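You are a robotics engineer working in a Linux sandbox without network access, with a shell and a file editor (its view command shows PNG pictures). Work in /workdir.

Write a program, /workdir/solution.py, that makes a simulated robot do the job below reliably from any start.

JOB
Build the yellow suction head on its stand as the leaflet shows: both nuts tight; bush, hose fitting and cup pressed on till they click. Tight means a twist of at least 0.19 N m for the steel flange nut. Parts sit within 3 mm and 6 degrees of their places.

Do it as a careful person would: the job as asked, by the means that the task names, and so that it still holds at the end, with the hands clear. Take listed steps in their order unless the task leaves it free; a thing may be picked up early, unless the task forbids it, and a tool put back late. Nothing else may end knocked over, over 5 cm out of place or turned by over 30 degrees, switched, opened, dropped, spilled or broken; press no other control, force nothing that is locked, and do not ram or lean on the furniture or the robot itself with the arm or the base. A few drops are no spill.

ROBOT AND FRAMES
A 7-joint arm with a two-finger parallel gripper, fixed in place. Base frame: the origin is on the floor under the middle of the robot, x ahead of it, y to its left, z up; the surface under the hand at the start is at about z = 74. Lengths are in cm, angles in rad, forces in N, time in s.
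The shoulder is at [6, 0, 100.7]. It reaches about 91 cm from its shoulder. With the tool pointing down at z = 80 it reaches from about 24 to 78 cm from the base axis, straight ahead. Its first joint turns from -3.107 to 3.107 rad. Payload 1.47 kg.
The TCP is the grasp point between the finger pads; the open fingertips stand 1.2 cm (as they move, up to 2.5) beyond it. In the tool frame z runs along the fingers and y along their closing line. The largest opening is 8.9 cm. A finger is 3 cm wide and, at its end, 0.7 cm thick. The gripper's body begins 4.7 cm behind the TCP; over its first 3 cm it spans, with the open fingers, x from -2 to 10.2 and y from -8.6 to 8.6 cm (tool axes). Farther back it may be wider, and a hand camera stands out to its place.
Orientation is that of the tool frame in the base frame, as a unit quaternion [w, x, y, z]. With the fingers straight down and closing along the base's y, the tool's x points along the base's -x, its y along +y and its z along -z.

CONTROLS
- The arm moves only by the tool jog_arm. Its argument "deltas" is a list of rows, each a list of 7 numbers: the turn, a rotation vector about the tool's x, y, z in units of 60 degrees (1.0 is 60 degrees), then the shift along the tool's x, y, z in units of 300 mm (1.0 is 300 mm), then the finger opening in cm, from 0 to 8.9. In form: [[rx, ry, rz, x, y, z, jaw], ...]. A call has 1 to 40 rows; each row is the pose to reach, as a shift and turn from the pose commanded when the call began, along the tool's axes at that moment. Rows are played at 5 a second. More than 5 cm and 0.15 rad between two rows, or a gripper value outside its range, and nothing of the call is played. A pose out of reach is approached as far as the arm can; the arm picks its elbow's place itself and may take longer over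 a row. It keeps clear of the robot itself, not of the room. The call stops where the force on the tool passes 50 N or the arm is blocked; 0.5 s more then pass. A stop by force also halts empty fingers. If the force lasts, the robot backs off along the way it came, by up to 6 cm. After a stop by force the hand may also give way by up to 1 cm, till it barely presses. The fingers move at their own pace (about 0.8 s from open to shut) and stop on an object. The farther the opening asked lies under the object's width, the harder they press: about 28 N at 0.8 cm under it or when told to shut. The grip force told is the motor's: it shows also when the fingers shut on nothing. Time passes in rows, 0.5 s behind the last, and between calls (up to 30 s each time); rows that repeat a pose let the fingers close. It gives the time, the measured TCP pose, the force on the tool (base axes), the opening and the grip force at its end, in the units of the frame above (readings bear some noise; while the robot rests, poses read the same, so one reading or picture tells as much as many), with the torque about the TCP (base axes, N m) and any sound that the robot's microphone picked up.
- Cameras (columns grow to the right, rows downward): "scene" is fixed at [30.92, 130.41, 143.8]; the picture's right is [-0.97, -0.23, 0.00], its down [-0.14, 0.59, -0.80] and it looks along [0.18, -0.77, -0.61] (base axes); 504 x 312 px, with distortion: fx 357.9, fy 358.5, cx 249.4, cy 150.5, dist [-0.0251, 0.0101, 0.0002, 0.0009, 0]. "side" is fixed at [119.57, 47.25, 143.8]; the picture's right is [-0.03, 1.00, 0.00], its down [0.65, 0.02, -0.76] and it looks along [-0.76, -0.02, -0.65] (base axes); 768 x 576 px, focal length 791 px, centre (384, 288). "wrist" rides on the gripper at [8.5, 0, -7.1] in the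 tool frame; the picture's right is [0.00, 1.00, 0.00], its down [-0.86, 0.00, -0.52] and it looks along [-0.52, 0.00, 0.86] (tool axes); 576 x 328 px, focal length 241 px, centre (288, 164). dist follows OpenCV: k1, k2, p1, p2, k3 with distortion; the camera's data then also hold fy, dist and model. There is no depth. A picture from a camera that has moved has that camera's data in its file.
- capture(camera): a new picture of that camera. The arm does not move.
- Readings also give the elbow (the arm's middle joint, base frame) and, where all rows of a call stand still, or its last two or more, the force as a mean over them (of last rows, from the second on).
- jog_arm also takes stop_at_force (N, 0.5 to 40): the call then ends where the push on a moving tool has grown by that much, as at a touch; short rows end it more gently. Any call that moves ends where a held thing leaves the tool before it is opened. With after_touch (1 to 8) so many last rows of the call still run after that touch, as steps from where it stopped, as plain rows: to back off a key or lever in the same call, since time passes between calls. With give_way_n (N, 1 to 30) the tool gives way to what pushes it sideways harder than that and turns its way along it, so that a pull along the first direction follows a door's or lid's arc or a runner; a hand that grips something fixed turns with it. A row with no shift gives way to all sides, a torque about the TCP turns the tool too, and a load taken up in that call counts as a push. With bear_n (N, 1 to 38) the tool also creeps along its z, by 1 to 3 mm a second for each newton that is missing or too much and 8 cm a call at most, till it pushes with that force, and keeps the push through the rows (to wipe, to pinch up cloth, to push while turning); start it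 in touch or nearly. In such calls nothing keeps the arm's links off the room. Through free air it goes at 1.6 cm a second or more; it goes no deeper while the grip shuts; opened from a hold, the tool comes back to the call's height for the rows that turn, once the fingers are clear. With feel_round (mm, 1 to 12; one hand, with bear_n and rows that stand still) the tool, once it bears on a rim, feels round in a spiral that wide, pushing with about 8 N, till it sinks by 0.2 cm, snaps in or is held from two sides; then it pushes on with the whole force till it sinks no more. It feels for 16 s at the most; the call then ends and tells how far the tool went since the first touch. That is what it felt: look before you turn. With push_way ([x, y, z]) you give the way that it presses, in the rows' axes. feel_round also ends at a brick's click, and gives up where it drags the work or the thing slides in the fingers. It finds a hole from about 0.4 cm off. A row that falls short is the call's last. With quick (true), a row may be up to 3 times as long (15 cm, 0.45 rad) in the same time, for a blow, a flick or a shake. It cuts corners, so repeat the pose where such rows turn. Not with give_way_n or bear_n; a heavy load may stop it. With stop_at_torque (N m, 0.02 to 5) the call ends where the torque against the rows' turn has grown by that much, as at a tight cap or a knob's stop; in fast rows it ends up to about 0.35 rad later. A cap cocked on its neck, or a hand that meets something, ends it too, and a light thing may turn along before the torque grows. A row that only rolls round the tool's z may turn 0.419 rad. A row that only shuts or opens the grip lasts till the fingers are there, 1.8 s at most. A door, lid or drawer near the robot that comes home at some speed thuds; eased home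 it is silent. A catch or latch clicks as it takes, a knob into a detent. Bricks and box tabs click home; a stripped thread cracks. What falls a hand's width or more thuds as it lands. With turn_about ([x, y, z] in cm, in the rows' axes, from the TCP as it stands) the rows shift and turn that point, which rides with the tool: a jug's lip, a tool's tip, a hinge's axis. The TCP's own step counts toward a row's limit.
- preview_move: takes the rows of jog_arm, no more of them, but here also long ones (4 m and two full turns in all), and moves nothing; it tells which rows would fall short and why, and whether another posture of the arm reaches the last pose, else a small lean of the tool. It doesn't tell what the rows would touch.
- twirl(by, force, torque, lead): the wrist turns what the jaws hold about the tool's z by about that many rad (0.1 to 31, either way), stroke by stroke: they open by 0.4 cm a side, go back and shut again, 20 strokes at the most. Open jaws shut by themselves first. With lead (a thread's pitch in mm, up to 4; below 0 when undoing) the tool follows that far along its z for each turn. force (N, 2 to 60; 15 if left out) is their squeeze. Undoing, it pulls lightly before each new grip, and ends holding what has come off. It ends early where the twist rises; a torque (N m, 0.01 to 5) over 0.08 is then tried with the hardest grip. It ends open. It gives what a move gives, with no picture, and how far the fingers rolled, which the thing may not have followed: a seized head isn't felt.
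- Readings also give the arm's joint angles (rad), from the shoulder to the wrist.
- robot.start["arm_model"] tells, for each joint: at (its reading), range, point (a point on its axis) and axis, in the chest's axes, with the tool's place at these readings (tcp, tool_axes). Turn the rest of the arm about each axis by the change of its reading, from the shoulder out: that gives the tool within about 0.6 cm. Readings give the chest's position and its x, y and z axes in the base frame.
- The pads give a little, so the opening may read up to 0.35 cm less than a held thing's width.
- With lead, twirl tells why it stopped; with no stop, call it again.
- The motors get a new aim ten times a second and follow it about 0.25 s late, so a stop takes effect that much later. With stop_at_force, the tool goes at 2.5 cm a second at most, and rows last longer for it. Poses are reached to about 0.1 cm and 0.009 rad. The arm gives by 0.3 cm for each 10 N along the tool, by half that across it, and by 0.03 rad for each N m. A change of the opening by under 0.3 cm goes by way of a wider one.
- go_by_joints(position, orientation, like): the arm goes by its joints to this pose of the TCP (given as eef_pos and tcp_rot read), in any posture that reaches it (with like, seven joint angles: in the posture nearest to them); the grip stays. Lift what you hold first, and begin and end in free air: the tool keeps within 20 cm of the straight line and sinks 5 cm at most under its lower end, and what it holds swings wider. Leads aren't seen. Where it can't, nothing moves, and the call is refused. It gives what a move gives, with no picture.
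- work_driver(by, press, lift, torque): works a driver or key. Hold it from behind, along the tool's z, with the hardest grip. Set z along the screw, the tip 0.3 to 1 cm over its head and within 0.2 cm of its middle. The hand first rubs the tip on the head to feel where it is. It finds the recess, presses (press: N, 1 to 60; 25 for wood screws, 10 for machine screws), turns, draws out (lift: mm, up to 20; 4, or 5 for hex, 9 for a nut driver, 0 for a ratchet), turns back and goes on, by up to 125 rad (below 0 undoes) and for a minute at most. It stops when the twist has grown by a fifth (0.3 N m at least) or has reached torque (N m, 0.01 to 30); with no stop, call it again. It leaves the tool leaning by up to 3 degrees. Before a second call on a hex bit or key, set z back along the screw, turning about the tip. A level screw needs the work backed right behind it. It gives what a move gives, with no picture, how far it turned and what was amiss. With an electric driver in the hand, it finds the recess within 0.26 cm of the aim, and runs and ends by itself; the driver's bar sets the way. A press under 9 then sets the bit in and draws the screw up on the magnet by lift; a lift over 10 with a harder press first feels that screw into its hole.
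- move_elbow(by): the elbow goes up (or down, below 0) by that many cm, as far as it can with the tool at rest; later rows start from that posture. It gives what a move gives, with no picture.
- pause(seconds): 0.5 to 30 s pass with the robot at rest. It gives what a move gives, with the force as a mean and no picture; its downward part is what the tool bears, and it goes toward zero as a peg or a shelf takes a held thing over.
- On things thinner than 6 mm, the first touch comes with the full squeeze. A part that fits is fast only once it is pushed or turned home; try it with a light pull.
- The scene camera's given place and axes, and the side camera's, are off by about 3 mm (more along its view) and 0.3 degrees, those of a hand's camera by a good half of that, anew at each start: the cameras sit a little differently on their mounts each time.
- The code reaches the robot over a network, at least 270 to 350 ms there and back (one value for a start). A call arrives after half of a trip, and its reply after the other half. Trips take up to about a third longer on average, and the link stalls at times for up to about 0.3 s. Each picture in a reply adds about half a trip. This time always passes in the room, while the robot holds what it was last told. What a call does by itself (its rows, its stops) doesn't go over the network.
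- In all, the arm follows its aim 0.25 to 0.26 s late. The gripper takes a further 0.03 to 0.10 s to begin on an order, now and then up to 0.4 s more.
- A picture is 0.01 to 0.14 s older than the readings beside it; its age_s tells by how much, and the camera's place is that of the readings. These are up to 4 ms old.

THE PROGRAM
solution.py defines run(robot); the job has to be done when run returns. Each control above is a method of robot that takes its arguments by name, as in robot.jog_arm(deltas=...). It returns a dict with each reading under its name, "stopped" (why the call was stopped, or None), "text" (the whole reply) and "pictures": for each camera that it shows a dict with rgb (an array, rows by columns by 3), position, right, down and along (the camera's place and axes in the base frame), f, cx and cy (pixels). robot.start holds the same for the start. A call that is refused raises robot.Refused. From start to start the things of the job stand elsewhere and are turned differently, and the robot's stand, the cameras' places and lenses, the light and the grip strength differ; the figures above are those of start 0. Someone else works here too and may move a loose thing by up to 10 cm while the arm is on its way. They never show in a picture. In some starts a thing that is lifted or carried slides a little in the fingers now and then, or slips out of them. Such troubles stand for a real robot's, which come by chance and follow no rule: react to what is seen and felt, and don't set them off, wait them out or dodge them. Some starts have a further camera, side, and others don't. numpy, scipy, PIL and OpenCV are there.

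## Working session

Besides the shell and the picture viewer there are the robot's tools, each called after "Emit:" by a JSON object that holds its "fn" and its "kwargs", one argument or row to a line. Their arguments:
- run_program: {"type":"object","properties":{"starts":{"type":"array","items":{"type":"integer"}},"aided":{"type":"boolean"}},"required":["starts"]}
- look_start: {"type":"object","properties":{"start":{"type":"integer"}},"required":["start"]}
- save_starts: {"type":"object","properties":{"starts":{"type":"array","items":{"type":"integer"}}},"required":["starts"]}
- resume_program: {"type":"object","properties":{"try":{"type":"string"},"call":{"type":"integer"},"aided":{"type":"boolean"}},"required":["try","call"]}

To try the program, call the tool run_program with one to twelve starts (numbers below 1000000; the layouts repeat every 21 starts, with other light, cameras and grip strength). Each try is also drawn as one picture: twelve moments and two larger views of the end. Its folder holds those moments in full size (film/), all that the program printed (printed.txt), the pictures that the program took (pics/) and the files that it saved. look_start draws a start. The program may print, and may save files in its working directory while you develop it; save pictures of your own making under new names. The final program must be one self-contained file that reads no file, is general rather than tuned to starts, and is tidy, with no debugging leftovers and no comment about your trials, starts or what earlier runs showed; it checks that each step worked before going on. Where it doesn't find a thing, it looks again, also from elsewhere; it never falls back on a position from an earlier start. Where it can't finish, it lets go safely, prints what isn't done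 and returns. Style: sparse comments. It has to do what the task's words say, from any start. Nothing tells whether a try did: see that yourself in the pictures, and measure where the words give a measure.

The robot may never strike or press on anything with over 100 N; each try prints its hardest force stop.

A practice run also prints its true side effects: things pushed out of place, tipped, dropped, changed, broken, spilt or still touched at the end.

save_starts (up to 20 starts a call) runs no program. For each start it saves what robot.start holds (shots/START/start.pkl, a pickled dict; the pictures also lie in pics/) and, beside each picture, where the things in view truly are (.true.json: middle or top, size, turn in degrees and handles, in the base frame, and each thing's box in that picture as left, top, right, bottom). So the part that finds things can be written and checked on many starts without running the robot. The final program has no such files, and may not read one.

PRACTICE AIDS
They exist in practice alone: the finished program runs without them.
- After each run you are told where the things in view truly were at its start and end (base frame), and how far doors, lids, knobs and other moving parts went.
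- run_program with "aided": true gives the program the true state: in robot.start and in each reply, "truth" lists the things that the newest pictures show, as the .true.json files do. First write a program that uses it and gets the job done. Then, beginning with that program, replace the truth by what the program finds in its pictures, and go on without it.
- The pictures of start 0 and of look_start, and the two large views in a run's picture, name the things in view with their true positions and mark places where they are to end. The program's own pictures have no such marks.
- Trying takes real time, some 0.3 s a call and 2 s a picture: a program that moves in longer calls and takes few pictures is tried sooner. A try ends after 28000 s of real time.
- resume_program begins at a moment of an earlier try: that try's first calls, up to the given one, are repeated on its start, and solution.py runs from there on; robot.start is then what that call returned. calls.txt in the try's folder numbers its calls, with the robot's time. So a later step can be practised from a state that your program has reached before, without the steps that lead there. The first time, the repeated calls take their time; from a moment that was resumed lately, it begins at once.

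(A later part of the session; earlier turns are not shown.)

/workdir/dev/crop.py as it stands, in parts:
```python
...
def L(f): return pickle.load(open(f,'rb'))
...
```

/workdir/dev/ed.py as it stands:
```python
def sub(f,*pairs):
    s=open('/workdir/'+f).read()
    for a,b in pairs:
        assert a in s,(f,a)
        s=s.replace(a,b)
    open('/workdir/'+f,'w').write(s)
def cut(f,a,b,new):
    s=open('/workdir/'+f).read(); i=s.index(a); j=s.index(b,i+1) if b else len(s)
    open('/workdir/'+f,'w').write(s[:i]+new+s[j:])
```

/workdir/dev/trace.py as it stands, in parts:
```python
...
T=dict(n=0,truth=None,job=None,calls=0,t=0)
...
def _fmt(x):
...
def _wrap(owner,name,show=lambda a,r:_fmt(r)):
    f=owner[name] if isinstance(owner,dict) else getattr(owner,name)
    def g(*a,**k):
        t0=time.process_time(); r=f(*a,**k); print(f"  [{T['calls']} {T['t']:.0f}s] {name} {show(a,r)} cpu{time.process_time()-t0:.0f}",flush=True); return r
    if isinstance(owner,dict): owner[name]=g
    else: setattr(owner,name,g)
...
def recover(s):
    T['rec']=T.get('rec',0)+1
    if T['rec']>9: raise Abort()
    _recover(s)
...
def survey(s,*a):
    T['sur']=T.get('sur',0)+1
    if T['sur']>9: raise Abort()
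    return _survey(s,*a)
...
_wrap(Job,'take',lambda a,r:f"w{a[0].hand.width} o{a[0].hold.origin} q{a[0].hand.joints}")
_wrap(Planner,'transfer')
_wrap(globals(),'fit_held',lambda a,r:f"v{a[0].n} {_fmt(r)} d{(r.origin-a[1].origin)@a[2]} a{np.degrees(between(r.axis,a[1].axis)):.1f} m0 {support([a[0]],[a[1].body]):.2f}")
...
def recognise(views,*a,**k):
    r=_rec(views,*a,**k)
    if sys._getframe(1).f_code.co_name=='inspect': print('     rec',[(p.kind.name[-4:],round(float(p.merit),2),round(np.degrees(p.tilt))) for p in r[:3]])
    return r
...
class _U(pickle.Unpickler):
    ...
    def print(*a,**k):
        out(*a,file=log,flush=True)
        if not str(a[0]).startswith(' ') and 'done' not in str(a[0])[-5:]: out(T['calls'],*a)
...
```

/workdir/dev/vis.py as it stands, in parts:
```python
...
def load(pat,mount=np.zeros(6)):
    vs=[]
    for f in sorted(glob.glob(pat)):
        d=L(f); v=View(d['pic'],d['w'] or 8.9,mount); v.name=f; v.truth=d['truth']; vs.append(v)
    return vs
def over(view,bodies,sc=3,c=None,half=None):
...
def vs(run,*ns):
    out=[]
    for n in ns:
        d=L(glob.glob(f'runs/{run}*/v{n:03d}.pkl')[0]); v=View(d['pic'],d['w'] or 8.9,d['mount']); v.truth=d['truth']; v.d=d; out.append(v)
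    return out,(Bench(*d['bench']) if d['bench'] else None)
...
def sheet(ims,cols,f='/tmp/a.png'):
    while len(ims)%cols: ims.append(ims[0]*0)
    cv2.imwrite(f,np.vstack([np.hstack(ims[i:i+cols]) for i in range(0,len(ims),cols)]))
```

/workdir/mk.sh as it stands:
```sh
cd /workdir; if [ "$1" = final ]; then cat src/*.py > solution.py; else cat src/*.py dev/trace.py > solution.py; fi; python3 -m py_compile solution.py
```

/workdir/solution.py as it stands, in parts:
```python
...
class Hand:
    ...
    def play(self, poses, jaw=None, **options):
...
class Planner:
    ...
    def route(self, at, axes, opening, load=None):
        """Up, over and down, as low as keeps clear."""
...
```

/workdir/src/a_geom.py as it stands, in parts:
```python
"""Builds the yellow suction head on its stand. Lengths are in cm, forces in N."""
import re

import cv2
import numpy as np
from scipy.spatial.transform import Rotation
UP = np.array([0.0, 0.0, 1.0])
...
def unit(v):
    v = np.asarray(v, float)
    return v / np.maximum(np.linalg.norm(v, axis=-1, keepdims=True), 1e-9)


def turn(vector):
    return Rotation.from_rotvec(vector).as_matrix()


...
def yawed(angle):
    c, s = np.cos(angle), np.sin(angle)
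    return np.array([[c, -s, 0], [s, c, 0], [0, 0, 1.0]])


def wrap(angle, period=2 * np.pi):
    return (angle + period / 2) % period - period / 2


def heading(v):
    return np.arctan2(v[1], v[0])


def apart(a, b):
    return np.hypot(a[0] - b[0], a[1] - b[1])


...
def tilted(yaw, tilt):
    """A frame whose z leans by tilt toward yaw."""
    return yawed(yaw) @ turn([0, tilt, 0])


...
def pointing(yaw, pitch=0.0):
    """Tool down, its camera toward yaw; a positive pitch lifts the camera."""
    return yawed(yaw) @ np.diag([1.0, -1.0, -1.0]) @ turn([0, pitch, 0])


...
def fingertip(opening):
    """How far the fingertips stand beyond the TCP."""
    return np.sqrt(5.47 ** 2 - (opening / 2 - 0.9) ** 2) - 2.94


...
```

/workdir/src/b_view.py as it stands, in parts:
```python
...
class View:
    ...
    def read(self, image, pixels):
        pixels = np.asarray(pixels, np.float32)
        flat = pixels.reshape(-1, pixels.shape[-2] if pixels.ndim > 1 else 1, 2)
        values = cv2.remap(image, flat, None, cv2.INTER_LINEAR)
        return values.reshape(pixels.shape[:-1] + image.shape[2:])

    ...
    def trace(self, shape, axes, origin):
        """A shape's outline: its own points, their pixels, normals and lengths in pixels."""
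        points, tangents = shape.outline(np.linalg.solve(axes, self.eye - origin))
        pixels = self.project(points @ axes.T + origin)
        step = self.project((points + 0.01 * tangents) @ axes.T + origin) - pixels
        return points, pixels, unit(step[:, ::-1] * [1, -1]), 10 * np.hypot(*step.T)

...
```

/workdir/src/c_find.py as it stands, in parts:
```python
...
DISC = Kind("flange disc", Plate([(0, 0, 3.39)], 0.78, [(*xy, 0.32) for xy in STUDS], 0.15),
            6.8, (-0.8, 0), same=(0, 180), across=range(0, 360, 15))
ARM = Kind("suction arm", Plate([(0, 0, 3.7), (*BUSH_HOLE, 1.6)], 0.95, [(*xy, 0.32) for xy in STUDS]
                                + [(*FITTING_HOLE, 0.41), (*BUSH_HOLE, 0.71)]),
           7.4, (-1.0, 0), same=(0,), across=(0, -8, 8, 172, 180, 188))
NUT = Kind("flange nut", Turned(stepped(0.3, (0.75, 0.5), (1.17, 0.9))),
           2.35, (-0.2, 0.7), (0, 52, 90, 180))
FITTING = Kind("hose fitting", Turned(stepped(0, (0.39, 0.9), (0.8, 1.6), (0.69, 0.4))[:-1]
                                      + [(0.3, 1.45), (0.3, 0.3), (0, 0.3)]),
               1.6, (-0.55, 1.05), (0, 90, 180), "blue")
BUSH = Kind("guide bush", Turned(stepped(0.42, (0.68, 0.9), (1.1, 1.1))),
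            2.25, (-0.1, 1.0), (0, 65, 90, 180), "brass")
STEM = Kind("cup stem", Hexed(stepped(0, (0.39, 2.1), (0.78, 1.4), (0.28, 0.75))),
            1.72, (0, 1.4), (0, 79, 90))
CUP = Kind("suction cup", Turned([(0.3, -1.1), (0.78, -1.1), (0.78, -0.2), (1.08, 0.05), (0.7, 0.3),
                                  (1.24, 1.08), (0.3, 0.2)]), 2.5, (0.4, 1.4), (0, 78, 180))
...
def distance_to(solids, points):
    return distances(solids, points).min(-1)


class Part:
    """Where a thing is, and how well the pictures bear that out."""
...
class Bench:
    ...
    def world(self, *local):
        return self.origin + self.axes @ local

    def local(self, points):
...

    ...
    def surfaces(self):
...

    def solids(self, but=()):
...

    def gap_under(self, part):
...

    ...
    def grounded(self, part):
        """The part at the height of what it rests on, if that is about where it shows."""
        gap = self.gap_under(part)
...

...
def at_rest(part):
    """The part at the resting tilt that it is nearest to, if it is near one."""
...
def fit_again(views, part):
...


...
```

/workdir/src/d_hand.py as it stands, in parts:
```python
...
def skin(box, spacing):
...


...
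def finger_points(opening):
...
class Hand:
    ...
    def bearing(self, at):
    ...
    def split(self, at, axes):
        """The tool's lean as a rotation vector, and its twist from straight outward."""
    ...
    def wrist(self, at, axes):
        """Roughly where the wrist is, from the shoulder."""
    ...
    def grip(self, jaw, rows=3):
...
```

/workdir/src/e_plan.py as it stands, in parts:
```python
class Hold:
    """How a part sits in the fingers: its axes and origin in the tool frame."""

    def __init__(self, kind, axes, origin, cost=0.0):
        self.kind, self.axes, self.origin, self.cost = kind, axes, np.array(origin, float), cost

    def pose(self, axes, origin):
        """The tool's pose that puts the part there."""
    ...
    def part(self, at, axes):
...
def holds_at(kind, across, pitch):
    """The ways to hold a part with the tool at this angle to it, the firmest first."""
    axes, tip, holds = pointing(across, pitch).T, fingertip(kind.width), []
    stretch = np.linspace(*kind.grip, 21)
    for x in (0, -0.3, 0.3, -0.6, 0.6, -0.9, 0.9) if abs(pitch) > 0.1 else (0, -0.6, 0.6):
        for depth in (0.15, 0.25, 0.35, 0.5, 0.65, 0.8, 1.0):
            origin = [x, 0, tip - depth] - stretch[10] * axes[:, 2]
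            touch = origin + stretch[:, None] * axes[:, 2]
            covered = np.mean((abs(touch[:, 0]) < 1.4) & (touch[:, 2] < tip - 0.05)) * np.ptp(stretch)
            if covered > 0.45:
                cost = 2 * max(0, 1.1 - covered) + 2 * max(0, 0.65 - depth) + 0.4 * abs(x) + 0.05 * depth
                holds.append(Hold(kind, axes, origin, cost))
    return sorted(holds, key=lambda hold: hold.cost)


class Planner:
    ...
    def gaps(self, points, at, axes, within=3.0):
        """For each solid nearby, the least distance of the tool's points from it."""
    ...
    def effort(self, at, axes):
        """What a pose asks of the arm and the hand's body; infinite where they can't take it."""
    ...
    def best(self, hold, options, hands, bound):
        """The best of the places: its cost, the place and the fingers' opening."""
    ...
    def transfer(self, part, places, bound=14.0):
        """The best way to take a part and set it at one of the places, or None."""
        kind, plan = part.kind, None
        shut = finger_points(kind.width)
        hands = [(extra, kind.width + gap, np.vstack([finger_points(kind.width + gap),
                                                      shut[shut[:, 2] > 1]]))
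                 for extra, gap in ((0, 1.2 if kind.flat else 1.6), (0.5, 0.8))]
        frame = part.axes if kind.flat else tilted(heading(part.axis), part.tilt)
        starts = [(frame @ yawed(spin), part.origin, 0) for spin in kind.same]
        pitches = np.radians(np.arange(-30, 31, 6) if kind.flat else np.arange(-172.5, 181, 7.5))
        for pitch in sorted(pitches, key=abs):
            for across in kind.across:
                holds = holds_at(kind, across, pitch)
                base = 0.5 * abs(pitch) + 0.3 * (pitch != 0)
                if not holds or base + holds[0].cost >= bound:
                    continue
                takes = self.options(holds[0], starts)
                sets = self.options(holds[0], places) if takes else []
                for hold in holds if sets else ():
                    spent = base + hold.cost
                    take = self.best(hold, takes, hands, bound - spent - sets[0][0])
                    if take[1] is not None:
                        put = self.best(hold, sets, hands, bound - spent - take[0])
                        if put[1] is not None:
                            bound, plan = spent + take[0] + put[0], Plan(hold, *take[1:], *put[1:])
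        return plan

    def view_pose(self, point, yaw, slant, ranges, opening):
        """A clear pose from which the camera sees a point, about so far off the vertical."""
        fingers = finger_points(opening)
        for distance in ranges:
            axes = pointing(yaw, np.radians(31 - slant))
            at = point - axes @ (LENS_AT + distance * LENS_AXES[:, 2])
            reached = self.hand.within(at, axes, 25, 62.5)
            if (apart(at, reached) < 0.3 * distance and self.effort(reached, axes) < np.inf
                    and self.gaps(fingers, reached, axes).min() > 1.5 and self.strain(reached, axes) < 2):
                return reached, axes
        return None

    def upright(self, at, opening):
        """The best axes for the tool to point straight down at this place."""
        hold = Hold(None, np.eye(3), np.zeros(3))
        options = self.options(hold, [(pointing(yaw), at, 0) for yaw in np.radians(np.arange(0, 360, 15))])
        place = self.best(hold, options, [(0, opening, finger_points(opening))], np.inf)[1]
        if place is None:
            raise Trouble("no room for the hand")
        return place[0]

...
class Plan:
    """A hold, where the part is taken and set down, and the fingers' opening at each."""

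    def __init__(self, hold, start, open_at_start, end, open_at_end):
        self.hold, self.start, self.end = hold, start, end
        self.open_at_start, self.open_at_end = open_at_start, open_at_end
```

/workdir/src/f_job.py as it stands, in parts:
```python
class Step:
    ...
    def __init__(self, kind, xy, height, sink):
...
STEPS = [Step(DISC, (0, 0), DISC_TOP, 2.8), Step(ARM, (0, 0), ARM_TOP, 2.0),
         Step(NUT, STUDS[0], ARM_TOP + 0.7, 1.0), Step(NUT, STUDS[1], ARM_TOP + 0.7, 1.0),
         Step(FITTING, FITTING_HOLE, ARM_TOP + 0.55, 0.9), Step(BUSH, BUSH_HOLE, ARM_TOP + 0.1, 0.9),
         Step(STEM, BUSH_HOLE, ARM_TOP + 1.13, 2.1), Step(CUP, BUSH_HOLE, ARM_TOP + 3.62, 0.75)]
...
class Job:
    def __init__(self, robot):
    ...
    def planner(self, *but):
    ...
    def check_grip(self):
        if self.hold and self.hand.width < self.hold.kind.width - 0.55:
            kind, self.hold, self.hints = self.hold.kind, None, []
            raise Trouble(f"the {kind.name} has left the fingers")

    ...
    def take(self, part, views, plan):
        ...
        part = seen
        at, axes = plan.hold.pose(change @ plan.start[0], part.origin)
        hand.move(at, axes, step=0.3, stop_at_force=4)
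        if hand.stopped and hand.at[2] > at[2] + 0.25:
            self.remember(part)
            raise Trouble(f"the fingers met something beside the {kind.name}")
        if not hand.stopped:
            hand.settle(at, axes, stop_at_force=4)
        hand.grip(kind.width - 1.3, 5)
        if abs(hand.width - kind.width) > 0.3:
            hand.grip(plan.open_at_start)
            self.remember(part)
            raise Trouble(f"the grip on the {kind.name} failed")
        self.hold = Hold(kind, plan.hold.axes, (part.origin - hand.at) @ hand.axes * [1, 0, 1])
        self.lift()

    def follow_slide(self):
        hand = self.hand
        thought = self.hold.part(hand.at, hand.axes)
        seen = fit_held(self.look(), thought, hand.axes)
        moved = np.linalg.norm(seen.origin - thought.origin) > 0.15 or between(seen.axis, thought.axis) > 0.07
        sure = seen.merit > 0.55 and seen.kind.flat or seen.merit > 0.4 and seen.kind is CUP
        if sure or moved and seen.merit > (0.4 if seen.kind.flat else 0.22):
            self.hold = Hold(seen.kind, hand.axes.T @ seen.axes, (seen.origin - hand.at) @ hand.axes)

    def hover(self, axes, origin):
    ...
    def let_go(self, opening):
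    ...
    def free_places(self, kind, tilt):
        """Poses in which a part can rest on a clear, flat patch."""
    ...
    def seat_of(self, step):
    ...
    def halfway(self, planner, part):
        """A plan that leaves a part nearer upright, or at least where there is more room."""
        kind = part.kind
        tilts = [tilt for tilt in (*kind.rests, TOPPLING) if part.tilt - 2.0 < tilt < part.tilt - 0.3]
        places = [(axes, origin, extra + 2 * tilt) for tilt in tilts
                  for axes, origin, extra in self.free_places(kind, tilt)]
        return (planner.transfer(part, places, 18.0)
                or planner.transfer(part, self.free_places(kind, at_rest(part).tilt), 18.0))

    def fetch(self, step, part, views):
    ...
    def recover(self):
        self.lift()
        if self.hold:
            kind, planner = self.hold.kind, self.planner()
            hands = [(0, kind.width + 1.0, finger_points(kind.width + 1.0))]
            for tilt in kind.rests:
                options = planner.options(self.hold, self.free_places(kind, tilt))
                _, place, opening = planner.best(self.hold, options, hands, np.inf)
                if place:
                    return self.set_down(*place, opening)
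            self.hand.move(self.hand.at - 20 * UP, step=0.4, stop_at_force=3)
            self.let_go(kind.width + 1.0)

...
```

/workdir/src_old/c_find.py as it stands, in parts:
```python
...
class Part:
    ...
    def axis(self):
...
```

```bash
cd /workdir && ls dev/cal*.pkl | tr '\n' ' '; ls runs/020_start3/state*; cat > dev/st.py <<'E'
exec(open('dev/vis.py').read()); exec(open('src/f_job.py').read()); exec(open('dev/trace.py').read())
KN={k.name:k for k in (NUT,FITTING,BUSH,STEM,CUP,DISC,ARM)}
class Rb:
    Refused=Trouble
def state(run,step):
    r=Rb(); r.start=L('shots/0/start.pkl'); j=Job(r)
    d,j.hand.offset,_=_U(open(glob.glob(f'runs/{run}/state{step}_*.pkl')[0],'rb')).load(); j.__dict__.update(d)
    return j
E
cat > /tmp/t1.py <<'E'
exec(open('dev/st.py').read())
j=state('020_start3',6); b=j.bench
V_,_=vs('020_start3',84,85,86)
b.parts=[p for p in b.parts if p.kind is not STEM]
r=recognise(V_,b,b.world(19.5,10,0),[STEM]); p=b.grounded(fit_again(V_,r[0]))
print(_fmt(p),p.axis@b.axes,np.degrees(wrap(heading(p.axis)-j.hand.bearing(p.origin))),apart(p.origin,j.hand.shoulder))
pl=j.planner(p); kind=STEM
frame=tilted(heading(p.axis),p.tilt)
for pitch in (60,75,90,105,-60,-75,-90,-105):
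    hs=holds_at(kind,0,np.radians(pitch))
    for spin in kind.same:
        at,ax=hs[0].pose(frame@yawed(spin),p.origin)
        if ax[2,2]<-0.7:
            st=np.linalg.norm(j.hand.wrist(at+1.5*UP,ax)); 
            if st<65.5: print(pitch,round(np.degrees(spin)),'stretch %.1f tw %.1f eff %.1f'%(st,j.hand.split(at,ax)[1],pl.effort(at,ax)),'gap',max(pl.gaps(finger_points(2.5),*h.pose(frame@yawed(spin),p.origin)).min() for h in hs).round(2))
sheet([over(v,[p.body],2) for v in V_[:2]],2)
E
python3 /tmp/t1.py
```

```text
dev/cal0.pkl dev/cal1.pkl dev/cal12.pkl dev/cal14.pkl dev/cal16.pkl dev/cal18.pkl dev/cal19.pkl dev/cal20.pkl dev/cal5.pkl dev/cal6.pkl dev/cal8.pkl dev/cal9.pkl runs/020_start3/state0_30.pkl
runs/020_start3/state1_63.pkl
runs/020_start3/state2_93.pkl
runs/020_start3/state3_142.pkl
runs/020_start3/state4_191.pkl
runs/020_start3/state5_221.pkl
runs/020_start3/state6_255.pkl
<stem [19.53 10.05 -0.02] t90 m0.35> [-0.99 -0.17 -0.  ] 100.9713111137497 74.50919838291101
60 330 stretch 55.3 tw 1.6 eff inf gap -0.56
60 345 stretch 59.9 tw 1.7 eff inf gap -0.36
75 330 stretch 54.5 tw 1.7 eff inf gap -0.45
75 345 stretch 59.5 tw 1.7 eff 0.3 gap -0.29
90 315 stretch 51.6 tw 1.8 eff inf gap -0.73
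90 330 stretch 55.0 tw 1.8 eff 0.9 gap -0.33
90 345 stretch 60.3 tw 1.8 eff 0.2 gap -0.25
105 330 stretch 56.8 tw 1.8 eff 0.6 gap -0.58
105 345 stretch 62.1 tw 1.8 eff 0.3 gap -0.28
-60 150 stretch 55.3 tw -1.5 eff inf gap -0.56
-60 165 stretch 59.9 tw -1.5 eff inf gap -0.36
-75 150 stretch 54.5 tw -1.5 eff inf gap -0.45
-75 165 stretch 59.5 tw -1.4 eff 0.2 gap -0.29
-90 135 stretch 51.6 tw -1.4 eff inf gap -0.73
-90 150 stretch 55.0 tw -1.4 eff 0.8 gap -0.33
-90 165 stretch 60.3 tw -1.4 eff 0.1 gap -0.25
-105 150 stretch 56.8 tw -1.3 eff 0.6 gap -0.58
-105 165 stretch 62.1 tw -1.3 eff 0.2 gap -0.28
```

View /tmp/a.png

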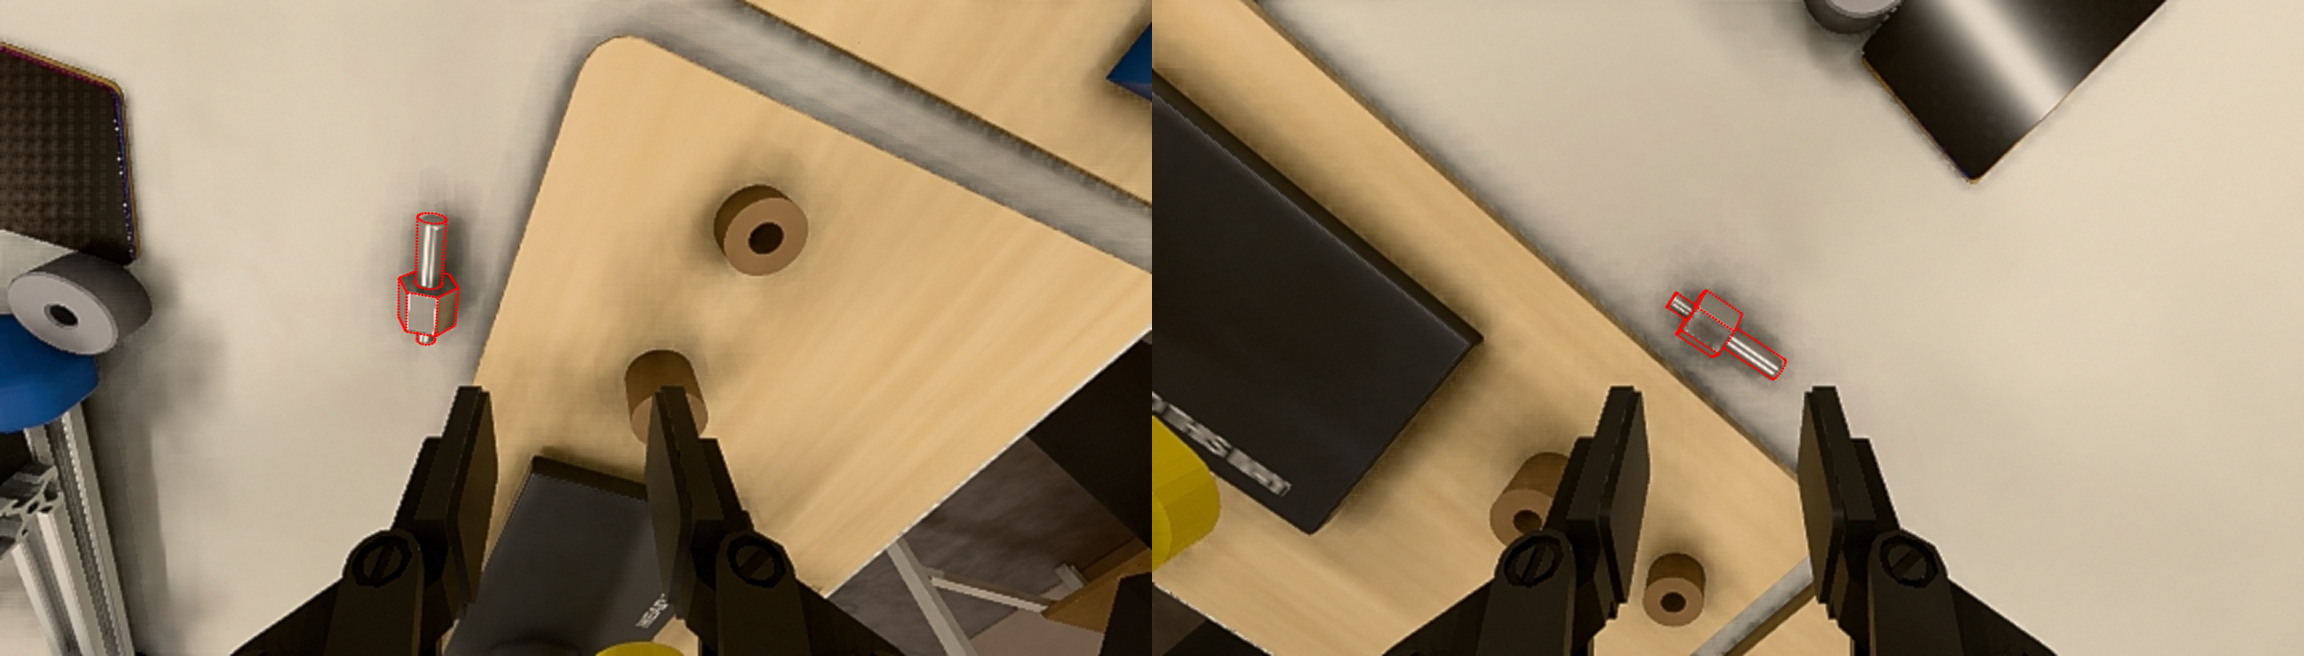

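```bash
cd /workdir && cat > dev/mc.py <<'E'
exec(open('dev/st.py').read())
import collections
rng=np.random.default_rng(int(sys.argv[1])); N=int(sys.argv[2])
runs=['020_start3','020_start0','020_start9','020_start19','019_start29','020_start16']
def drop(j,kind):
    b=j.bench
    while True:
        xy=[rng.uniform(-10,27),rng.uniform(-12,16)]
        tilt=rng.choice([t for t in kind.rests for _ in range(3 if np.sin(t)>.1 else 1)]); ax=tilted(rng.uniform(0,6.28),tilt)
        if kind is STEM and tilt==0: continue
        tops=sorted({s[6] for s in b.surfaces() if distance_to([s],np.array([*xy,s[6]-.05]))<-.04})
        if not tops: continue
        top=tops[-1] if rng.random()<.5 else max([t for t in tops if t<3])
        p=Part(kind,ax,b.world(*xy,top+kind.shape.drop(ax[:,2])+.01))
        ok=lambda p:distance_to(b.solids(),b.local(p.shape.skin@p.axes.T+p.origin)).min()>-.02 and distance_to(b.solids(),b.local(p.origin))>.3
        if not ok(p): continue
        if np.sin(tilt)>.1 and rng.random()<.5 and top<3:   # roll on till it meets something
            d=unit(np.cross(p.axis,UP))*rng.choice([-.1,.1])
            for _ in range(40):
                q=Part(kind,ax,p.origin+d)
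                if not ok(q) or b.gap_under(q)>.05: break
                p=q
        return p
res=collections.Counter(); bad=[]
for n in range(N):
    run=runs[n%len(runs)]; k=rng.choice([2,3,4,5,6,7]); j=state(run,k); step=STEPS[k]; b=j.bench
    c=[p for p in b.parts if p.kind is step.kind and p not in j.built.values()]
    if c: b.parts.remove(c[0])
    p=drop(j,step.kind); b.parts.append(p); pl=j.planner(p); t0=time.process_time()
    seats=[(b.axes@yawed(s),j.seat_of(step)+(.55 if step.kind is NUT else 0)*UP,0) for s in step.kind.same]
    r='direct' if pl.transfer(p,seats) else None
    if not r:
        plan=j.halfway(pl,p); r='none' if not plan else 'endwise' if abs(plan.hold.axes[1,2])>.5 else 'half'
    under=distance_to(np.array(b.solids([p]))*[1,1,1,1,1,0,1]-[0,0,0,0,0,9,0],b.local(p.origin))<1.0 and b.local(p.origin)[2]<4 and abs(b.local(p.origin)[1])<4.8 and -5<b.local(p.origin)[0]<14
    res[r+('U' if under else '')]+=1
    if r=='none' and not under: print(run[4:],_fmt(p)[:-7],'dir',round(np.degrees(heading(p.axis@b.axes))),'r%.0f'%apart(p.origin,j.hand.shoulder),'cpu%.0f'%(time.process_time()-t0),flush=True)
print(dict(res))
E
(timeout 560 python3 dev/mc.py 1 120 > /tmp/m1.txt &  timeout 560 python3 dev/mc.py 2 120 > /tmp/m2.txt; wait); cat /tmp/m1.txt /tmp/m2.txt
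```

```text
  [0 0s] transfer <plan rho82 o[-1.15  0.    2.41] take lean8 tw-57 3.2 put lean82 tw52 3.2 end[ 6.78 -0.05  7.35] t0> cpu1
  [0 0s] transfer  cpu2
  [0 0s] transfer  cpu2
  [0 0s] transfer  cpu5
start0 <stem [1.22 0.7  7.56] t90 dir -170 r60 cpu9
  [0 0s] transfer <plan rho30 o[0.78 0.   2.39] take lean24 tw-23 4.0 put lean30 tw-34 4.0 end[-0.   -2.5   8.05] t0> cpu2
  [0 0s] transfer  cpu0
  [0 0s] transfer  cpu1
  [0 0s] transfer  cpu2
  [0 0s] transfer  cpu1
  [0 0s] transfer  cpu1
  [0 0s] transfer <plan rho90 o[-1.15  0.    2.38] take lean15 tw-73 2.4 put lean0 tw-7 3.2 end[25.  -3.   0.8] t90> cpu2
  [0 0s] transfer <plan rho68 o[0.53 0.   2.21] take lean11 tw66 4.1 put lean68 tw-89 4.1 end[11.57  0.01 10.42] t0> cpu0Traceback (most recent call last):
  File "/workdir/dev/mc.py", line 26, in <module>
    run=runs[n%len(runs)]; k=rng.choice([2,3,4,5,6,7]); j=state(run,k); step=STEPS[k]; b=j.bench
                                                          ~~~~~^^^^^^^
  File "<string>", line 7, in state
IndexError: list index out of range
Traceback (most recent call last):
  File "/workdir/dev/mc.py", line 26, in <module>
    run=runs[n%len(runs)]; k=rng.choice([2,3,4,5,6,7]); j=state(run,k); step=STEPS[k]; b=j.bench
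                                                          ~~~~~^^^^^^^
  File "<string>", line 7, in state
IndexError: list index out of range
```

```bash
cd /workdir && cp runs/020_start3/state6_255.pkl runs/020_start3/state7_0.pkl && sed -i "s/^res=collections.Counter(); bad=\[\]/res=collections.Counter(); _p=print\ndef print(*a,**k):\n    if not str(a[0]).startswith('  ['): _p(*a,**k)/" dev/mc.py && (timeout 570 python3 dev/mc.py 1 110 > /tmp/m1.txt &  timeout 570 python3 dev/mc.py 2 110 > /tmp/m2.txt; wait); cat /tmp/m1.txt /tmp/m2.txt
```

```text
start0 <stem [1.22 0.7  7.56] t90 dir -170 r60 cpu10
start3 <stem [-9.38 -3.5   0.8 ] t79 dir 139 r67 cpu1
start19 <stem [12.39 12.12 -0.  ] t79 dir -98 r67 cpu2
start16 < cup [ 12.63 -11.05   1.09] t180 dir -72 r48 cpu10
start9 < cup [-7.58 -7.35  1.09] t180 dir -117 r48 cpu7
start3 < cup [-7.13 17.7   0.26] t78 dir 46 r86 cpu0
start16 < cup [ 7.27 -4.35  2.26] t78 dir 26 r55 cpu5
start3 < nut [ 6.15 17.66  0.38] t90 dir -7 r83 cpu2
start19 < cup [17.93 -7.04  1.09] t180 dir -19 r48 cpu9
start29 <stem [20.34  0.54  0.8 ] t79 dir -134 r55 cpu5
start0 < nut [12.18  2.84  2.26] t52 dir -155 r63 cpu3
start3 < cup [13.37 10.95  0.29] t180 dir 103 r76 cpu2
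start0 < cup [18.71 -5.18  1.09] t180 dir 29 r57 cpu11
start19 <ting [14.03 14.31  0.01] t90 dir -26 r69 cpu3
start16 <stem [ 2.31 -2.47  7.6 ] t90 dir 85 r58 cpu6
{'direct': 54, 'none': 15, 'noneU': 11, 'half': 28, 'directU': 2}
start16 < nut [-3.17  8.92  0.38] t90 dir -9 r70 cpu1
start9 < nut [20.12 -1.05  1.18] t90 dir -102 r56 cpu4
start16 < cup [ 18.51 -10.21   1.09] t180 dir -151 r50 cpu10
start9 <bush [12.39 15.1   0.31] t90 dir 3 r70 cpu4
start3 <ting [-6.78  1.16  0.81] t90 dir -103 r70 cpu2
start3 <bush [-3.28  8.67  0.21] t0 dir 0 r76 cpu0
start3 <ting [ 15.22 -10.39   0.81] t90 dir 130 r54 cpu5
start16 < cup [21.25  2.47  1.09] t180 dir -180 r63 cpu6
start3 < nut [-8.33  6.41  1.06] t52 dir 59 r75 cpu1
start0 < cup [15.61  2.59  1.09] t180 dir -69 r63 cpu3
start9 < cup [21.96  1.13  1.06] t78 dir 85 r59 cpu3
start29 <stem [2.81 1.89 7.54] t90 dir -101 r58 cpu12
start9 <stem [19.11  5.05  0.8 ] t79 dir -10 r62 cpu5
start16 <stem [13.22 -5.89  0.8 ] t79 dir 167 r54 cpu4
start19 < nut [8.52 3.41 2.38] t90 dir -89 r58 cpu2
start16 <stem [-6.2  -0.34  0.79] t90 dir -102 r62 cpu3
start16 <stem [ 7.81 -9.38  0.79] t90 dir -138 r50 cpu10
start0 < nut [17.32 15.9  -0.09] t180 dir -48 r77 cpu2
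{'direct': 60, 'none': 18, 'half': 25, 'noneU': 5, 'directU': 2}
```

```bash
cd /workdir && cat > /tmp/e.py <<'E'
exec(open('dev/ed.py').read())
sub('src/e_plan.py',
('''    def __init__(self, kind, axes, origin, cost=0.0):
        self.kind, self.axes, self.origin, self.cost = kind, axes, np.array(origin, float), cost
''','''    def __init__(self, kind, axes, origin, width, cost=0.0):
        self.kind, self.axes, self.origin = kind, axes, np.array(origin, float)
        self.width, self.cost = width, cost
'''),
('holds.append(Hold(kind, axes, origin, cost))\n    return sorted(holds, key=lambda hold: hold.cost)\n',
'''holds.append(Hold(kind, axes, origin, kind.width, cost))
    return sorted(holds, key=lambda hold: hold.cost)


def pinches(kind, frame, tool):
    """Rough holds with the tool's axes so, if the part's outermost spots face each other there."""
    cloud = kind.shape.skin @ frame.T
    cloud = cloud[cloud[:, 2] > cloud[:, 2].min() + 0.3] @ tool
    left, right = (cloud[side * cloud[:, 1] > np.max(side * cloud[:, 1]) - 0.05] for side in (-1, 1))
    spans, width = right[:, None] - left, round(np.ptp(cloud[:, 1]), 1)
    skew = np.hypot(spans[..., 0], spans[..., 2]) / width
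    if skew.min() > 0.3:
        return []
    middle = (left + spans / 2)[skew < skew.min() + 0.1].mean(0)
    return [Hold(kind, tool.T @ frame, [x, 0, fingertip(width) - depth] - middle, width,
                 4 * skew.min() + 0.4 * abs(x) + 2 * (0.7 - depth))
            for depth in (0.7, 0.4, 0.2) for x in (0, -0.55, 0.55, -1.1, 1.1)]


@cache
def openings(width, flat=False):
    """How far the fingers may open around a part: the cost, the opening and the room they need."""
    shut = finger_points(width)
    return [(extra, width + gap, np.vstack([finger_points(width + gap), shut[shut[:, 2] > 1]]))
            for extra, gap in ((0, 1.2 if flat else 1.6), (0.5, 0.8))]
'''),
('''        kind, plan = part.kind, None
        shut = finger_points(kind.width)
        hands = [(extra, kind.width + gap, np.vstack([finger_points(kind.width + gap),
                                                      shut[shut[:, 2] > 1]]))
                 for extra, gap in ((0, 1.2 if kind.flat else 1.6), (0.5, 0.8))]
''','''        kind, plan = part.kind, None
        hands = openings(kind.width, kind.flat)
'''),
('''    def view_pose(self''','''    def rescue(self, part, places):
        """The same with any hold that lifts a small part out of a tight spot."""
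        takes = []
        for yaw, pitch, roll in product(np.radians(np.arange(0, 360, 7.5)),
                                        np.radians([0, -10, 10, -20, 20, -35, 35, 50]), (0, -0.13, 0.13, -0.26, 0.26)):
            frame = tilted(yaw if np.sin(part.tilt) < 0.1 else heading(part.axis), part.tilt)
            for hold in pinches(part.kind, frame, pointing(yaw, pitch) @ turn([roll, 0, 0])):
                options = self.options(hold, [(frame, part.origin, hold.cost)])
                take = self.best(hold, options, openings(hold.width), np.inf)
                if take[1] is not None:
                    takes.append((hold, *take))
                if take[1] is not None or not options:
                    break
        for hold, _, *start in sorted(takes, key=lambda take: take[1])[:12]:
            _, *end = self.best(hold, self.options(hold, places), openings(hold.width), np.inf)
            if end[1]:
                return Plan(hold, *start, *end, rough=True)
        return None

    def view_pose(self'''),
('hold = Hold(None, np.eye(3), np.zeros(3))','hold = Hold(None, np.eye(3), np.zeros(3), opening)'),
('''    def __init__(self, hold, start, open_at_start, end, open_at_end):
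        self.hold, self.start, self.end = hold, start, end
''','''    def __init__(self, hold, start, open_at_start, end, open_at_end, rough=False):
        self.hold, self.start, self.end, self.rough = hold, start, end, rough
'''))
sub('src/a_geom.py',('import re\n','import re\nfrom functools import cache\nfrom itertools import product\n'))
sub('src/f_job.py',
('self.hand.width < self.hold.kind.width - 0.55','self.hand.width < self.hold.width - 0.45'),
('''        hand.grip(kind.width - 1.3, 5)
        if abs(hand.width - kind.width) > 0.3:
''','''        hand.grip(plan.hold.width - 1.3, 5)
        if not (-0.8 if plan.rough else -0.3) < hand.width - plan.hold.width < 0.3:
'''),
('''        self.hold = Hold(kind, plan.hold.axes, (part.origin - hand.at) @ hand.axes * [1, 0, 1])
''','''        x, _, z = (part.origin - hand.at) @ hand.axes
        self.hold = Hold(kind, plan.hold.axes, [x, plan.hold.origin[1], z], hand.width)
'''),
('''            self.hold = Hold(seen.kind, hand.axes.T @ seen.axes, (seen.origin - hand.at) @ hand.axes)
''','''            self.hold.axes, self.hold.origin = hand.axes.T @ seen.axes, (seen.origin - hand.at) @ hand.axes
'''),
('''        return (planner.transfer(part, places, 18.0)
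                or planner.transfer(part, self.free_places(kind, at_rest(part).tilt), 18.0))
''','''        same = self.free_places(kind, at_rest(part).tilt)
        return (planner.transfer(part, places, 18.0) or planner.transfer(part, same, 18.0)
                or not kind.flat and planner.rescue(part, places if part.tilt > 2.5 else same))
'''),
('''            kind, planner = self.hold.kind, self.planner()
            hands = [(0, kind.width + 1.0, finger_points(kind.width + 1.0))]
''','''            kind, planner, hands = self.hold.kind, self.planner(), openings(self.hold.width)
'''),
('self.let_go(kind.width + 1.0)','self.let_go(self.hold.width + 1.0)'))
sub('dev/mc.py',("'endwise' if abs(plan.hold.axes[1,2])>.5","'rough' if plan.rough"))
E
python3 /tmp/e.py && (timeout 575 python3 dev/mc.py 1 110 > /tmp/m1.txt &  timeout 575 python3 dev/mc.py 2 110 > /tmp/m2.txt; wait); cat /tmp/m1.txt /tmp/m2.txt
```

```text
start3 < cup [-7.13 17.7   0.26] t78 dir 46 r86 cpu2
start3 < nut [ 6.15 17.66  0.38] t90 dir -7 r83 cpu4
{'direct': 54, 'rough': 13, 'noneU': 7, 'half': 28, 'directU': 2, 'none': 2, 'roughU': 4}
start3 <bush [-3.28  8.67  0.21] t0 dir 0 r76 cpu1
{'direct': 60, 'rough': 17, 'half': 25, 'roughU': 3, 'none': 1, 'noneU': 2, 'directU': 2}
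```

```bash
cd /workdir && cat > /tmp/e.py <<'E'
exec(open('dev/ed.py').read())
sub('src/f_job.py',('self.hand.width < self.hold.width - 0.45','self.hand.width < self.hand.jaw + 0.4'))
sub('dev/trace.py',("T['rec']>9","T['rec']>LIM"),("T['sur']>9","T['sur']>LIM"),
("_wrap(Planner,'transfer')","""_wrap(Planner,'transfer'); _wrap(Planner,'rescue')
DROP=()
LIM=25 if DROP else 9
_travel=Job.travel
def travel(j,at,axes,jaw=None):
    k=len(j.built)
    if j.hold and k in DROP and k not in T.setdefault('dropped',[]):
        T['dropped'].append(k); rng=np.random.default_rng(int(abs(j.hand.at.sum())*1e4)); r=j.planner().route(at,axes,j.hand.width,j.hold)
        j.hand.play(r[:rng.integers(1,len(r)+1)]); w=j.hand.jaw; print('  DROP',_fmt(j.hold.part(j.hand.at,j.hand.axes)))
        j.hand.grip(j.hand.width+.8); j.hand.grip(w,5); j.check_grip()
    _travel(j,at,axes,jaw)
Job.travel=travel"""))
E
python3 /tmp/e.py && sh mk.sh && sed -i 's/^DROP=()/DROP=range(8)/' solution.py && python3 -c "import solution"
```

```text
(no output)
```

Emit:
{"fn": "run_program", "kwargs": {
  "starts": [2,10,11,17],
  "aided": true
}}

```text
start 2: the program ran to its end; ended at 2328 s after 725 calls; force stops 0; side effects: none; picture: runs/021_start2/film.png
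truly, at the start (base frame, cm): flange disc middle [50.5, 29.4, 75.2], turned -35.0 degrees; suction arm middle [28.9, 57.6, 76.1], turned 45.0 degrees; cup stem middle [62.3, 40.9, 76.1], turned 20.0 degrees; steel flange nut middle [45.0, 55.7, 75.5], turned -43.0 degrees; steel flange nut middle [52.6, 54.1, 74.7], turned 7.0 degrees; guide bush middle [42.4, 31.7, 75.8], turned -128.0 degrees; hose fitting middle [52.0, 40.0, 76.2], turned -104.0 degrees; suction cup middle [34.9, 40.6, 75.9], turned -79.0 degrees; riser block middle [57.4, 21.7, 75.4], turned -43.0 degrees; suction head board middle [41.7, 45.3, 75.5], turned -45.0 degrees; flange stand middle [42.3, 47.7, 78.7], turned -45.0 degrees; jig plate middle [72.3, 15.7, 77.1], turned -45.0 degrees; card jig board middle [72.1, 14.9, 75.1], turned -45.0 degrees
truly, at the end (base frame, cm): flange disc middle [39.1, 51.1, 80.2], turned -45.0 degrees; suction arm middle [42.4, 47.5, 81.1], turned -46.0 degrees; cup stem middle [47.1, 42.7, 82.7], turned 14.0 degrees; steel flange nut middle [37.3, 49.2, 82.3], turned -94.0 degrees; steel flange nut middle [40.9, 52.7, 82.3], turned 22.0 degrees; guide bush middle [47.1, 42.7, 81.7], turned -22.0 degrees; hose fitting middle [43.8, 46.0, 82.1], turned -29.0 degrees; suction cup middle [47.1, 42.7, 85.2], turned 60.0 degrees; flange stand middle [42.3, 47.8, 78.7], turned -45.0 degrees; suction head board middle [41.7, 45.3, 75.5], turned -45.0 degrees; grey spacer middle [63.9, 54.6, 74.8], turned -45.0 degrees; riser block middle [57.4, 21.7, 75.4], turned -43.0 degrees; metal card middle [69.1, 53.8, 74.3], turned -45.0 degrees; metal card middle [69.1, 53.7, 74.0], turned -45.0 degrees; grey spacer middle [68.1, 58.7, 74.8], turned -45.0 degrees
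48 the flange disc has left the fingers
55 looking for the flange disc
126 the suction arm has left the fingers
133 looking for the suction arm
201 the flange nut has left the fingers
227 looking for the flange nut
265 the flange nut has left the fingers
272 looking for the flange nut
364 the hose fitting has left the fingers
371 looking for the hose fitting
442 the guide bush has left the fingers
460 looking for the cup stem
497 the cup stem has left the fingers
504 looking for the cup stem
640 the suction cup has left the fingers
647 looking for the suction cup

start 10: the program ran to its end; ended at 2459 s after 1004 calls; force stops 0; side effects: none; picture: runs/021_start10/film.png
truly, at the start (base frame, cm): flange disc middle [54.6, 27.0, 75.2], turned -118.0 degrees; suction arm middle [32.4, 54.1, 76.1], turned 45.0 degrees; cup stem middle [47.2, 53.8, 76.9], turned -20.0 degrees; steel flange nut middle [34.1, 43.3, 75.5], turned -45.0 degrees; steel flange nut middle [38.3, 39.0, 75.5], turned -45.0 degrees; guide bush middle [59.0, 33.0, 75.8], turned 66.0 degrees; hose fitting middle [57.5, 44.5, 75.4], turned 76.0 degrees; suction cup middle [42.6, 34.8, 75.9], turned -45.0 degrees; suction head leaflet middle [19.1, 73.4, 85.1], turned -47.0 degrees
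truly, at the end (base frame, cm): flange disc middle [42.8, 47.4, 80.2], turned -45.0 degrees; suction arm middle [46.1, 44.0, 81.1], turned -45.0 degrees; cup stem middle [47.2, 53.8, 76.9], turned -20.0 degrees; steel flange nut middle [54.1, 23.3, 75.5], turned -17.0 degrees; steel flange nut middle [41.8, 44.3, 82.7], turned 29.0 degrees; guide bush middle [59.0, 33.0, 75.8], turned 66.0 degrees; hose fitting middle [57.5, 44.5, 75.4], turned 76.0 degrees; suction cup middle [42.6, 34.8, 75.9], turned -45.0 degrees; flange stand middle [45.9, 44.2, 78.7], turned -45.0 degrees; suction head board middle [45.3, 41.7, 75.5], turned -45.0 degrees; grey spacer middle [67.4, 51.0, 74.8], turned -45.0 degrees; riser block middle [60.9, 18.1, 75.4], turned -43.0 degrees; metal card middle [72.6, 50.2, 74.3], turned -45.0 degrees; grey spacer middle [71.6, 55.2, 74.8], turned -45.0 degrees
49 the flange disc has left the fingers
56 looking for the flange disc
129 the suction arm has left the fingers
136 looking for the suction arm
205 the flange nut has left the fingers
213 looking for the flange nut
335 no way to take the flange nut
446 no way to take the flange nut
556 no way to take the flange nut
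669 no way to take the flange nut
783 no way to take the flange nut
895 no way to take the flange nut
1002 no way to take the flange nut
1002 gave up on the flange nut; not done: flange nut, flange nut, hose fitting, guide bush, cup stem, suction cup

start 11: the program ran to its end; ended at 2537 s after 855 calls; force stops 0; side effects: none; picture: runs/021_start11/film.png
truly, at the start (base frame, cm): flange disc middle [40.2, 35.6, 75.2], turned 130.0 degrees; suction arm middle [25.4, 61.2, 76.1], turned 45.0 degrees; cup stem middle [59.0, 40.9, 76.9], turned -155.0 degrees; steel flange nut middle [25.6, 50.3, 75.5], turned 110.0 degrees; steel flange nut middle [31.2, 46.1, 75.5], turned -45.0 degrees; guide bush middle [45.3, 61.2, 75.0], turned 128.0 degrees; hose fitting middle [54.0, 49.7, 75.4], turned -175.0 degrees; suction cup middle [32.6, 40.5, 75.9], turned 0.0 degrees; riser block middle [53.9, 25.2, 75.4], turned -43.0 degrees; jig plate middle [68.8, 19.3, 77.1], turned -45.0 degrees; card jig board middle [68.6, 18.4, 75.1], turned -45.0 degrees; suction head board middle [38.2, 48.8, 75.5], turned -45.0 degrees; flange stand middle [38.8, 51.3, 78.7], turned -45.0 degrees
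truly, at the end (base frame, cm): flange disc middle [35.6, 54.4, 80.2], turned 135.0 degrees; suction arm middle [39.1, 51.1, 81.1], turned -45.0 degrees; cup stem middle [43.9, 46.3, 82.7], turned -137.0 degrees; steel flange nut middle [37.4, 56.2, 82.3], turned -38.0 degrees; steel flange nut middle [33.9, 52.7, 82.3], turned -41.0 degrees; guide bush middle [43.8, 46.3, 81.7], turned -120.0 degrees; hose fitting middle [40.5, 49.6, 82.1], turned -156.0 degrees; suction cup middle [43.9, 46.3, 85.2], turned -16.0 degrees; flange stand middle [38.9, 51.3, 78.7], turned -45.0 degrees; suction head board middle [38.2, 48.8, 75.5], turned -45.0 degrees; grey spacer middle [60.4, 58.1, 74.8], turned -45.0 degrees; riser block middle [53.9, 25.2, 75.4], turned -43.0 degrees; metal card middle [65.5, 57.3, 74.3], turned -45.0 degrees; metal card middle [65.6, 57.3, 74.2], turned -45.0 degrees; metal card middle [65.6, 57.3, 74.1], turned -46.0 degrees; metal card middle [65.6, 57.2, 74.0], turned -45.0 degrees
48 the flange disc has left the fingers
55 looking for the flange disc
125 the suction arm has left the fingers
132 looking for the suction arm
204 the flange nut has left the fingers
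211 looking for the flange nut
302 the flange nut has left the fingers
309 looking for the flange nut
363 the arm didn't get there ()
372 the arm didn't get there ()
379 the arm didn't get there ()
386 the arm didn't get there ()
393 the arm didn't get there ()
431 looking for the flange nut
518 the hose fitting has left the fingers
525 looking for the hose fitting
596 the guide bush has left the fingers
603 looking for the guide bush
699 the cup stem has left the fingers
706 looking for the suction cup
744 the suction cup has left the fingers
751 looking for the suction cup

start 17: the program ran to its end; ended at 1983 s after 572 calls; force stops 0; side effects: none; picture: runs/021_start17/film.png
truly, at the start (base frame, cm): flange disc middle [52.9, 24.3, 75.2], turned -43.0 degrees; suction arm middle [32.4, 54.1, 76.1], turned 45.0 degrees; cup stem middle [65.0, 34.7, 76.9], turned -76.0 degrees; steel flange nut middle [33.3, 43.6, 75.5], turned -101.0 degrees; steel flange nut middle [40.1, 36.5, 75.5], turned -108.0 degrees; guide bush middle [54.5, 51.2, 75.0], turned -130.0 degrees; hose fitting middle [65.5, 39.7, 75.4], turned 18.0 degrees; suction cup middle [60.8, 47.8, 75.1], turned 104.0 degrees; suction head board middle [45.2, 41.7, 75.5], turned -45.0 degrees; riser block middle [60.9, 18.1, 75.4], turned -43.0 degrees; flange stand middle [45.9, 44.2, 78.7], turned -45.0 degrees; jig plate middle [75.9, 12.2, 77.1], turned -45.0 degrees
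truly, at the end (base frame, cm): flange disc middle [42.7, 47.3, 80.2], turned 135.0 degrees; suction arm middle [40.1, 52.3, 77.6], turned 45.0 degrees; cup stem middle [65.1, 34.7, 76.9], turned -76.0 degrees; steel flange nut middle [33.3, 43.6, 75.5], turned -101.0 degrees; steel flange nut middle [40.2, 36.5, 75.5], turned -108.0 degrees; guide bush middle [54.5, 51.2, 75.0], turned -130.0 degrees; hose fitting middle [65.5, 39.7, 75.4], turned 18.0 degrees; suction cup middle [60.8, 47.8, 75.1], turned 104.0 degrees; flange stand middle [45.9, 44.2, 78.7], turned -45.0 degrees; suction head board middle [45.3, 41.7, 75.5], turned -45.0 degrees; grey spacer middle [67.4, 51.0, 74.8], turned -45.0 degrees; riser block middle [60.9, 18.1, 75.4], turned -43.0 degrees; metal card middle [72.6, 50.2, 74.3], turned -45.0 degrees; grey spacer middle [71.6, 55.2, 74.8], turned -45.0 degrees
48 the flange disc has left the fingers
55 looking for the flange disc
124 the suction arm has left the fingers
131 looking for the suction arm
151 looking for the suction arm
169 looking for the suction arm
187 the suction arm wasn't found
195 looking for the suction arm
215 looking for the suction arm
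233 looking for the suction arm
251 the suction arm wasn't found
259 looking for the suction arm
279 looking for the suction arm
297 looking for the suction arm
315 the suction arm wasn't found
323 looking for the suction arm
343 looking for the suction arm
361 looking for the suction arm
379 the suction arm wasn't found
387 looking for the suction arm
407 looking for the suction arm
425 looking for the suction arm
443 the suction arm wasn't found
450 looking for the suction arm
470 looking for the suction arm
488 looking for the suction arm
506 the suction arm wasn't found
514 looking for the suction arm
534 looking for the suction arm
552 looking for the suction arm
570 the suction arm wasn't found
570 gave up on the suction arm; not done: suction arm, flange nut, flange nut, hose fitting, guide bush, cup stem, suction cup
```

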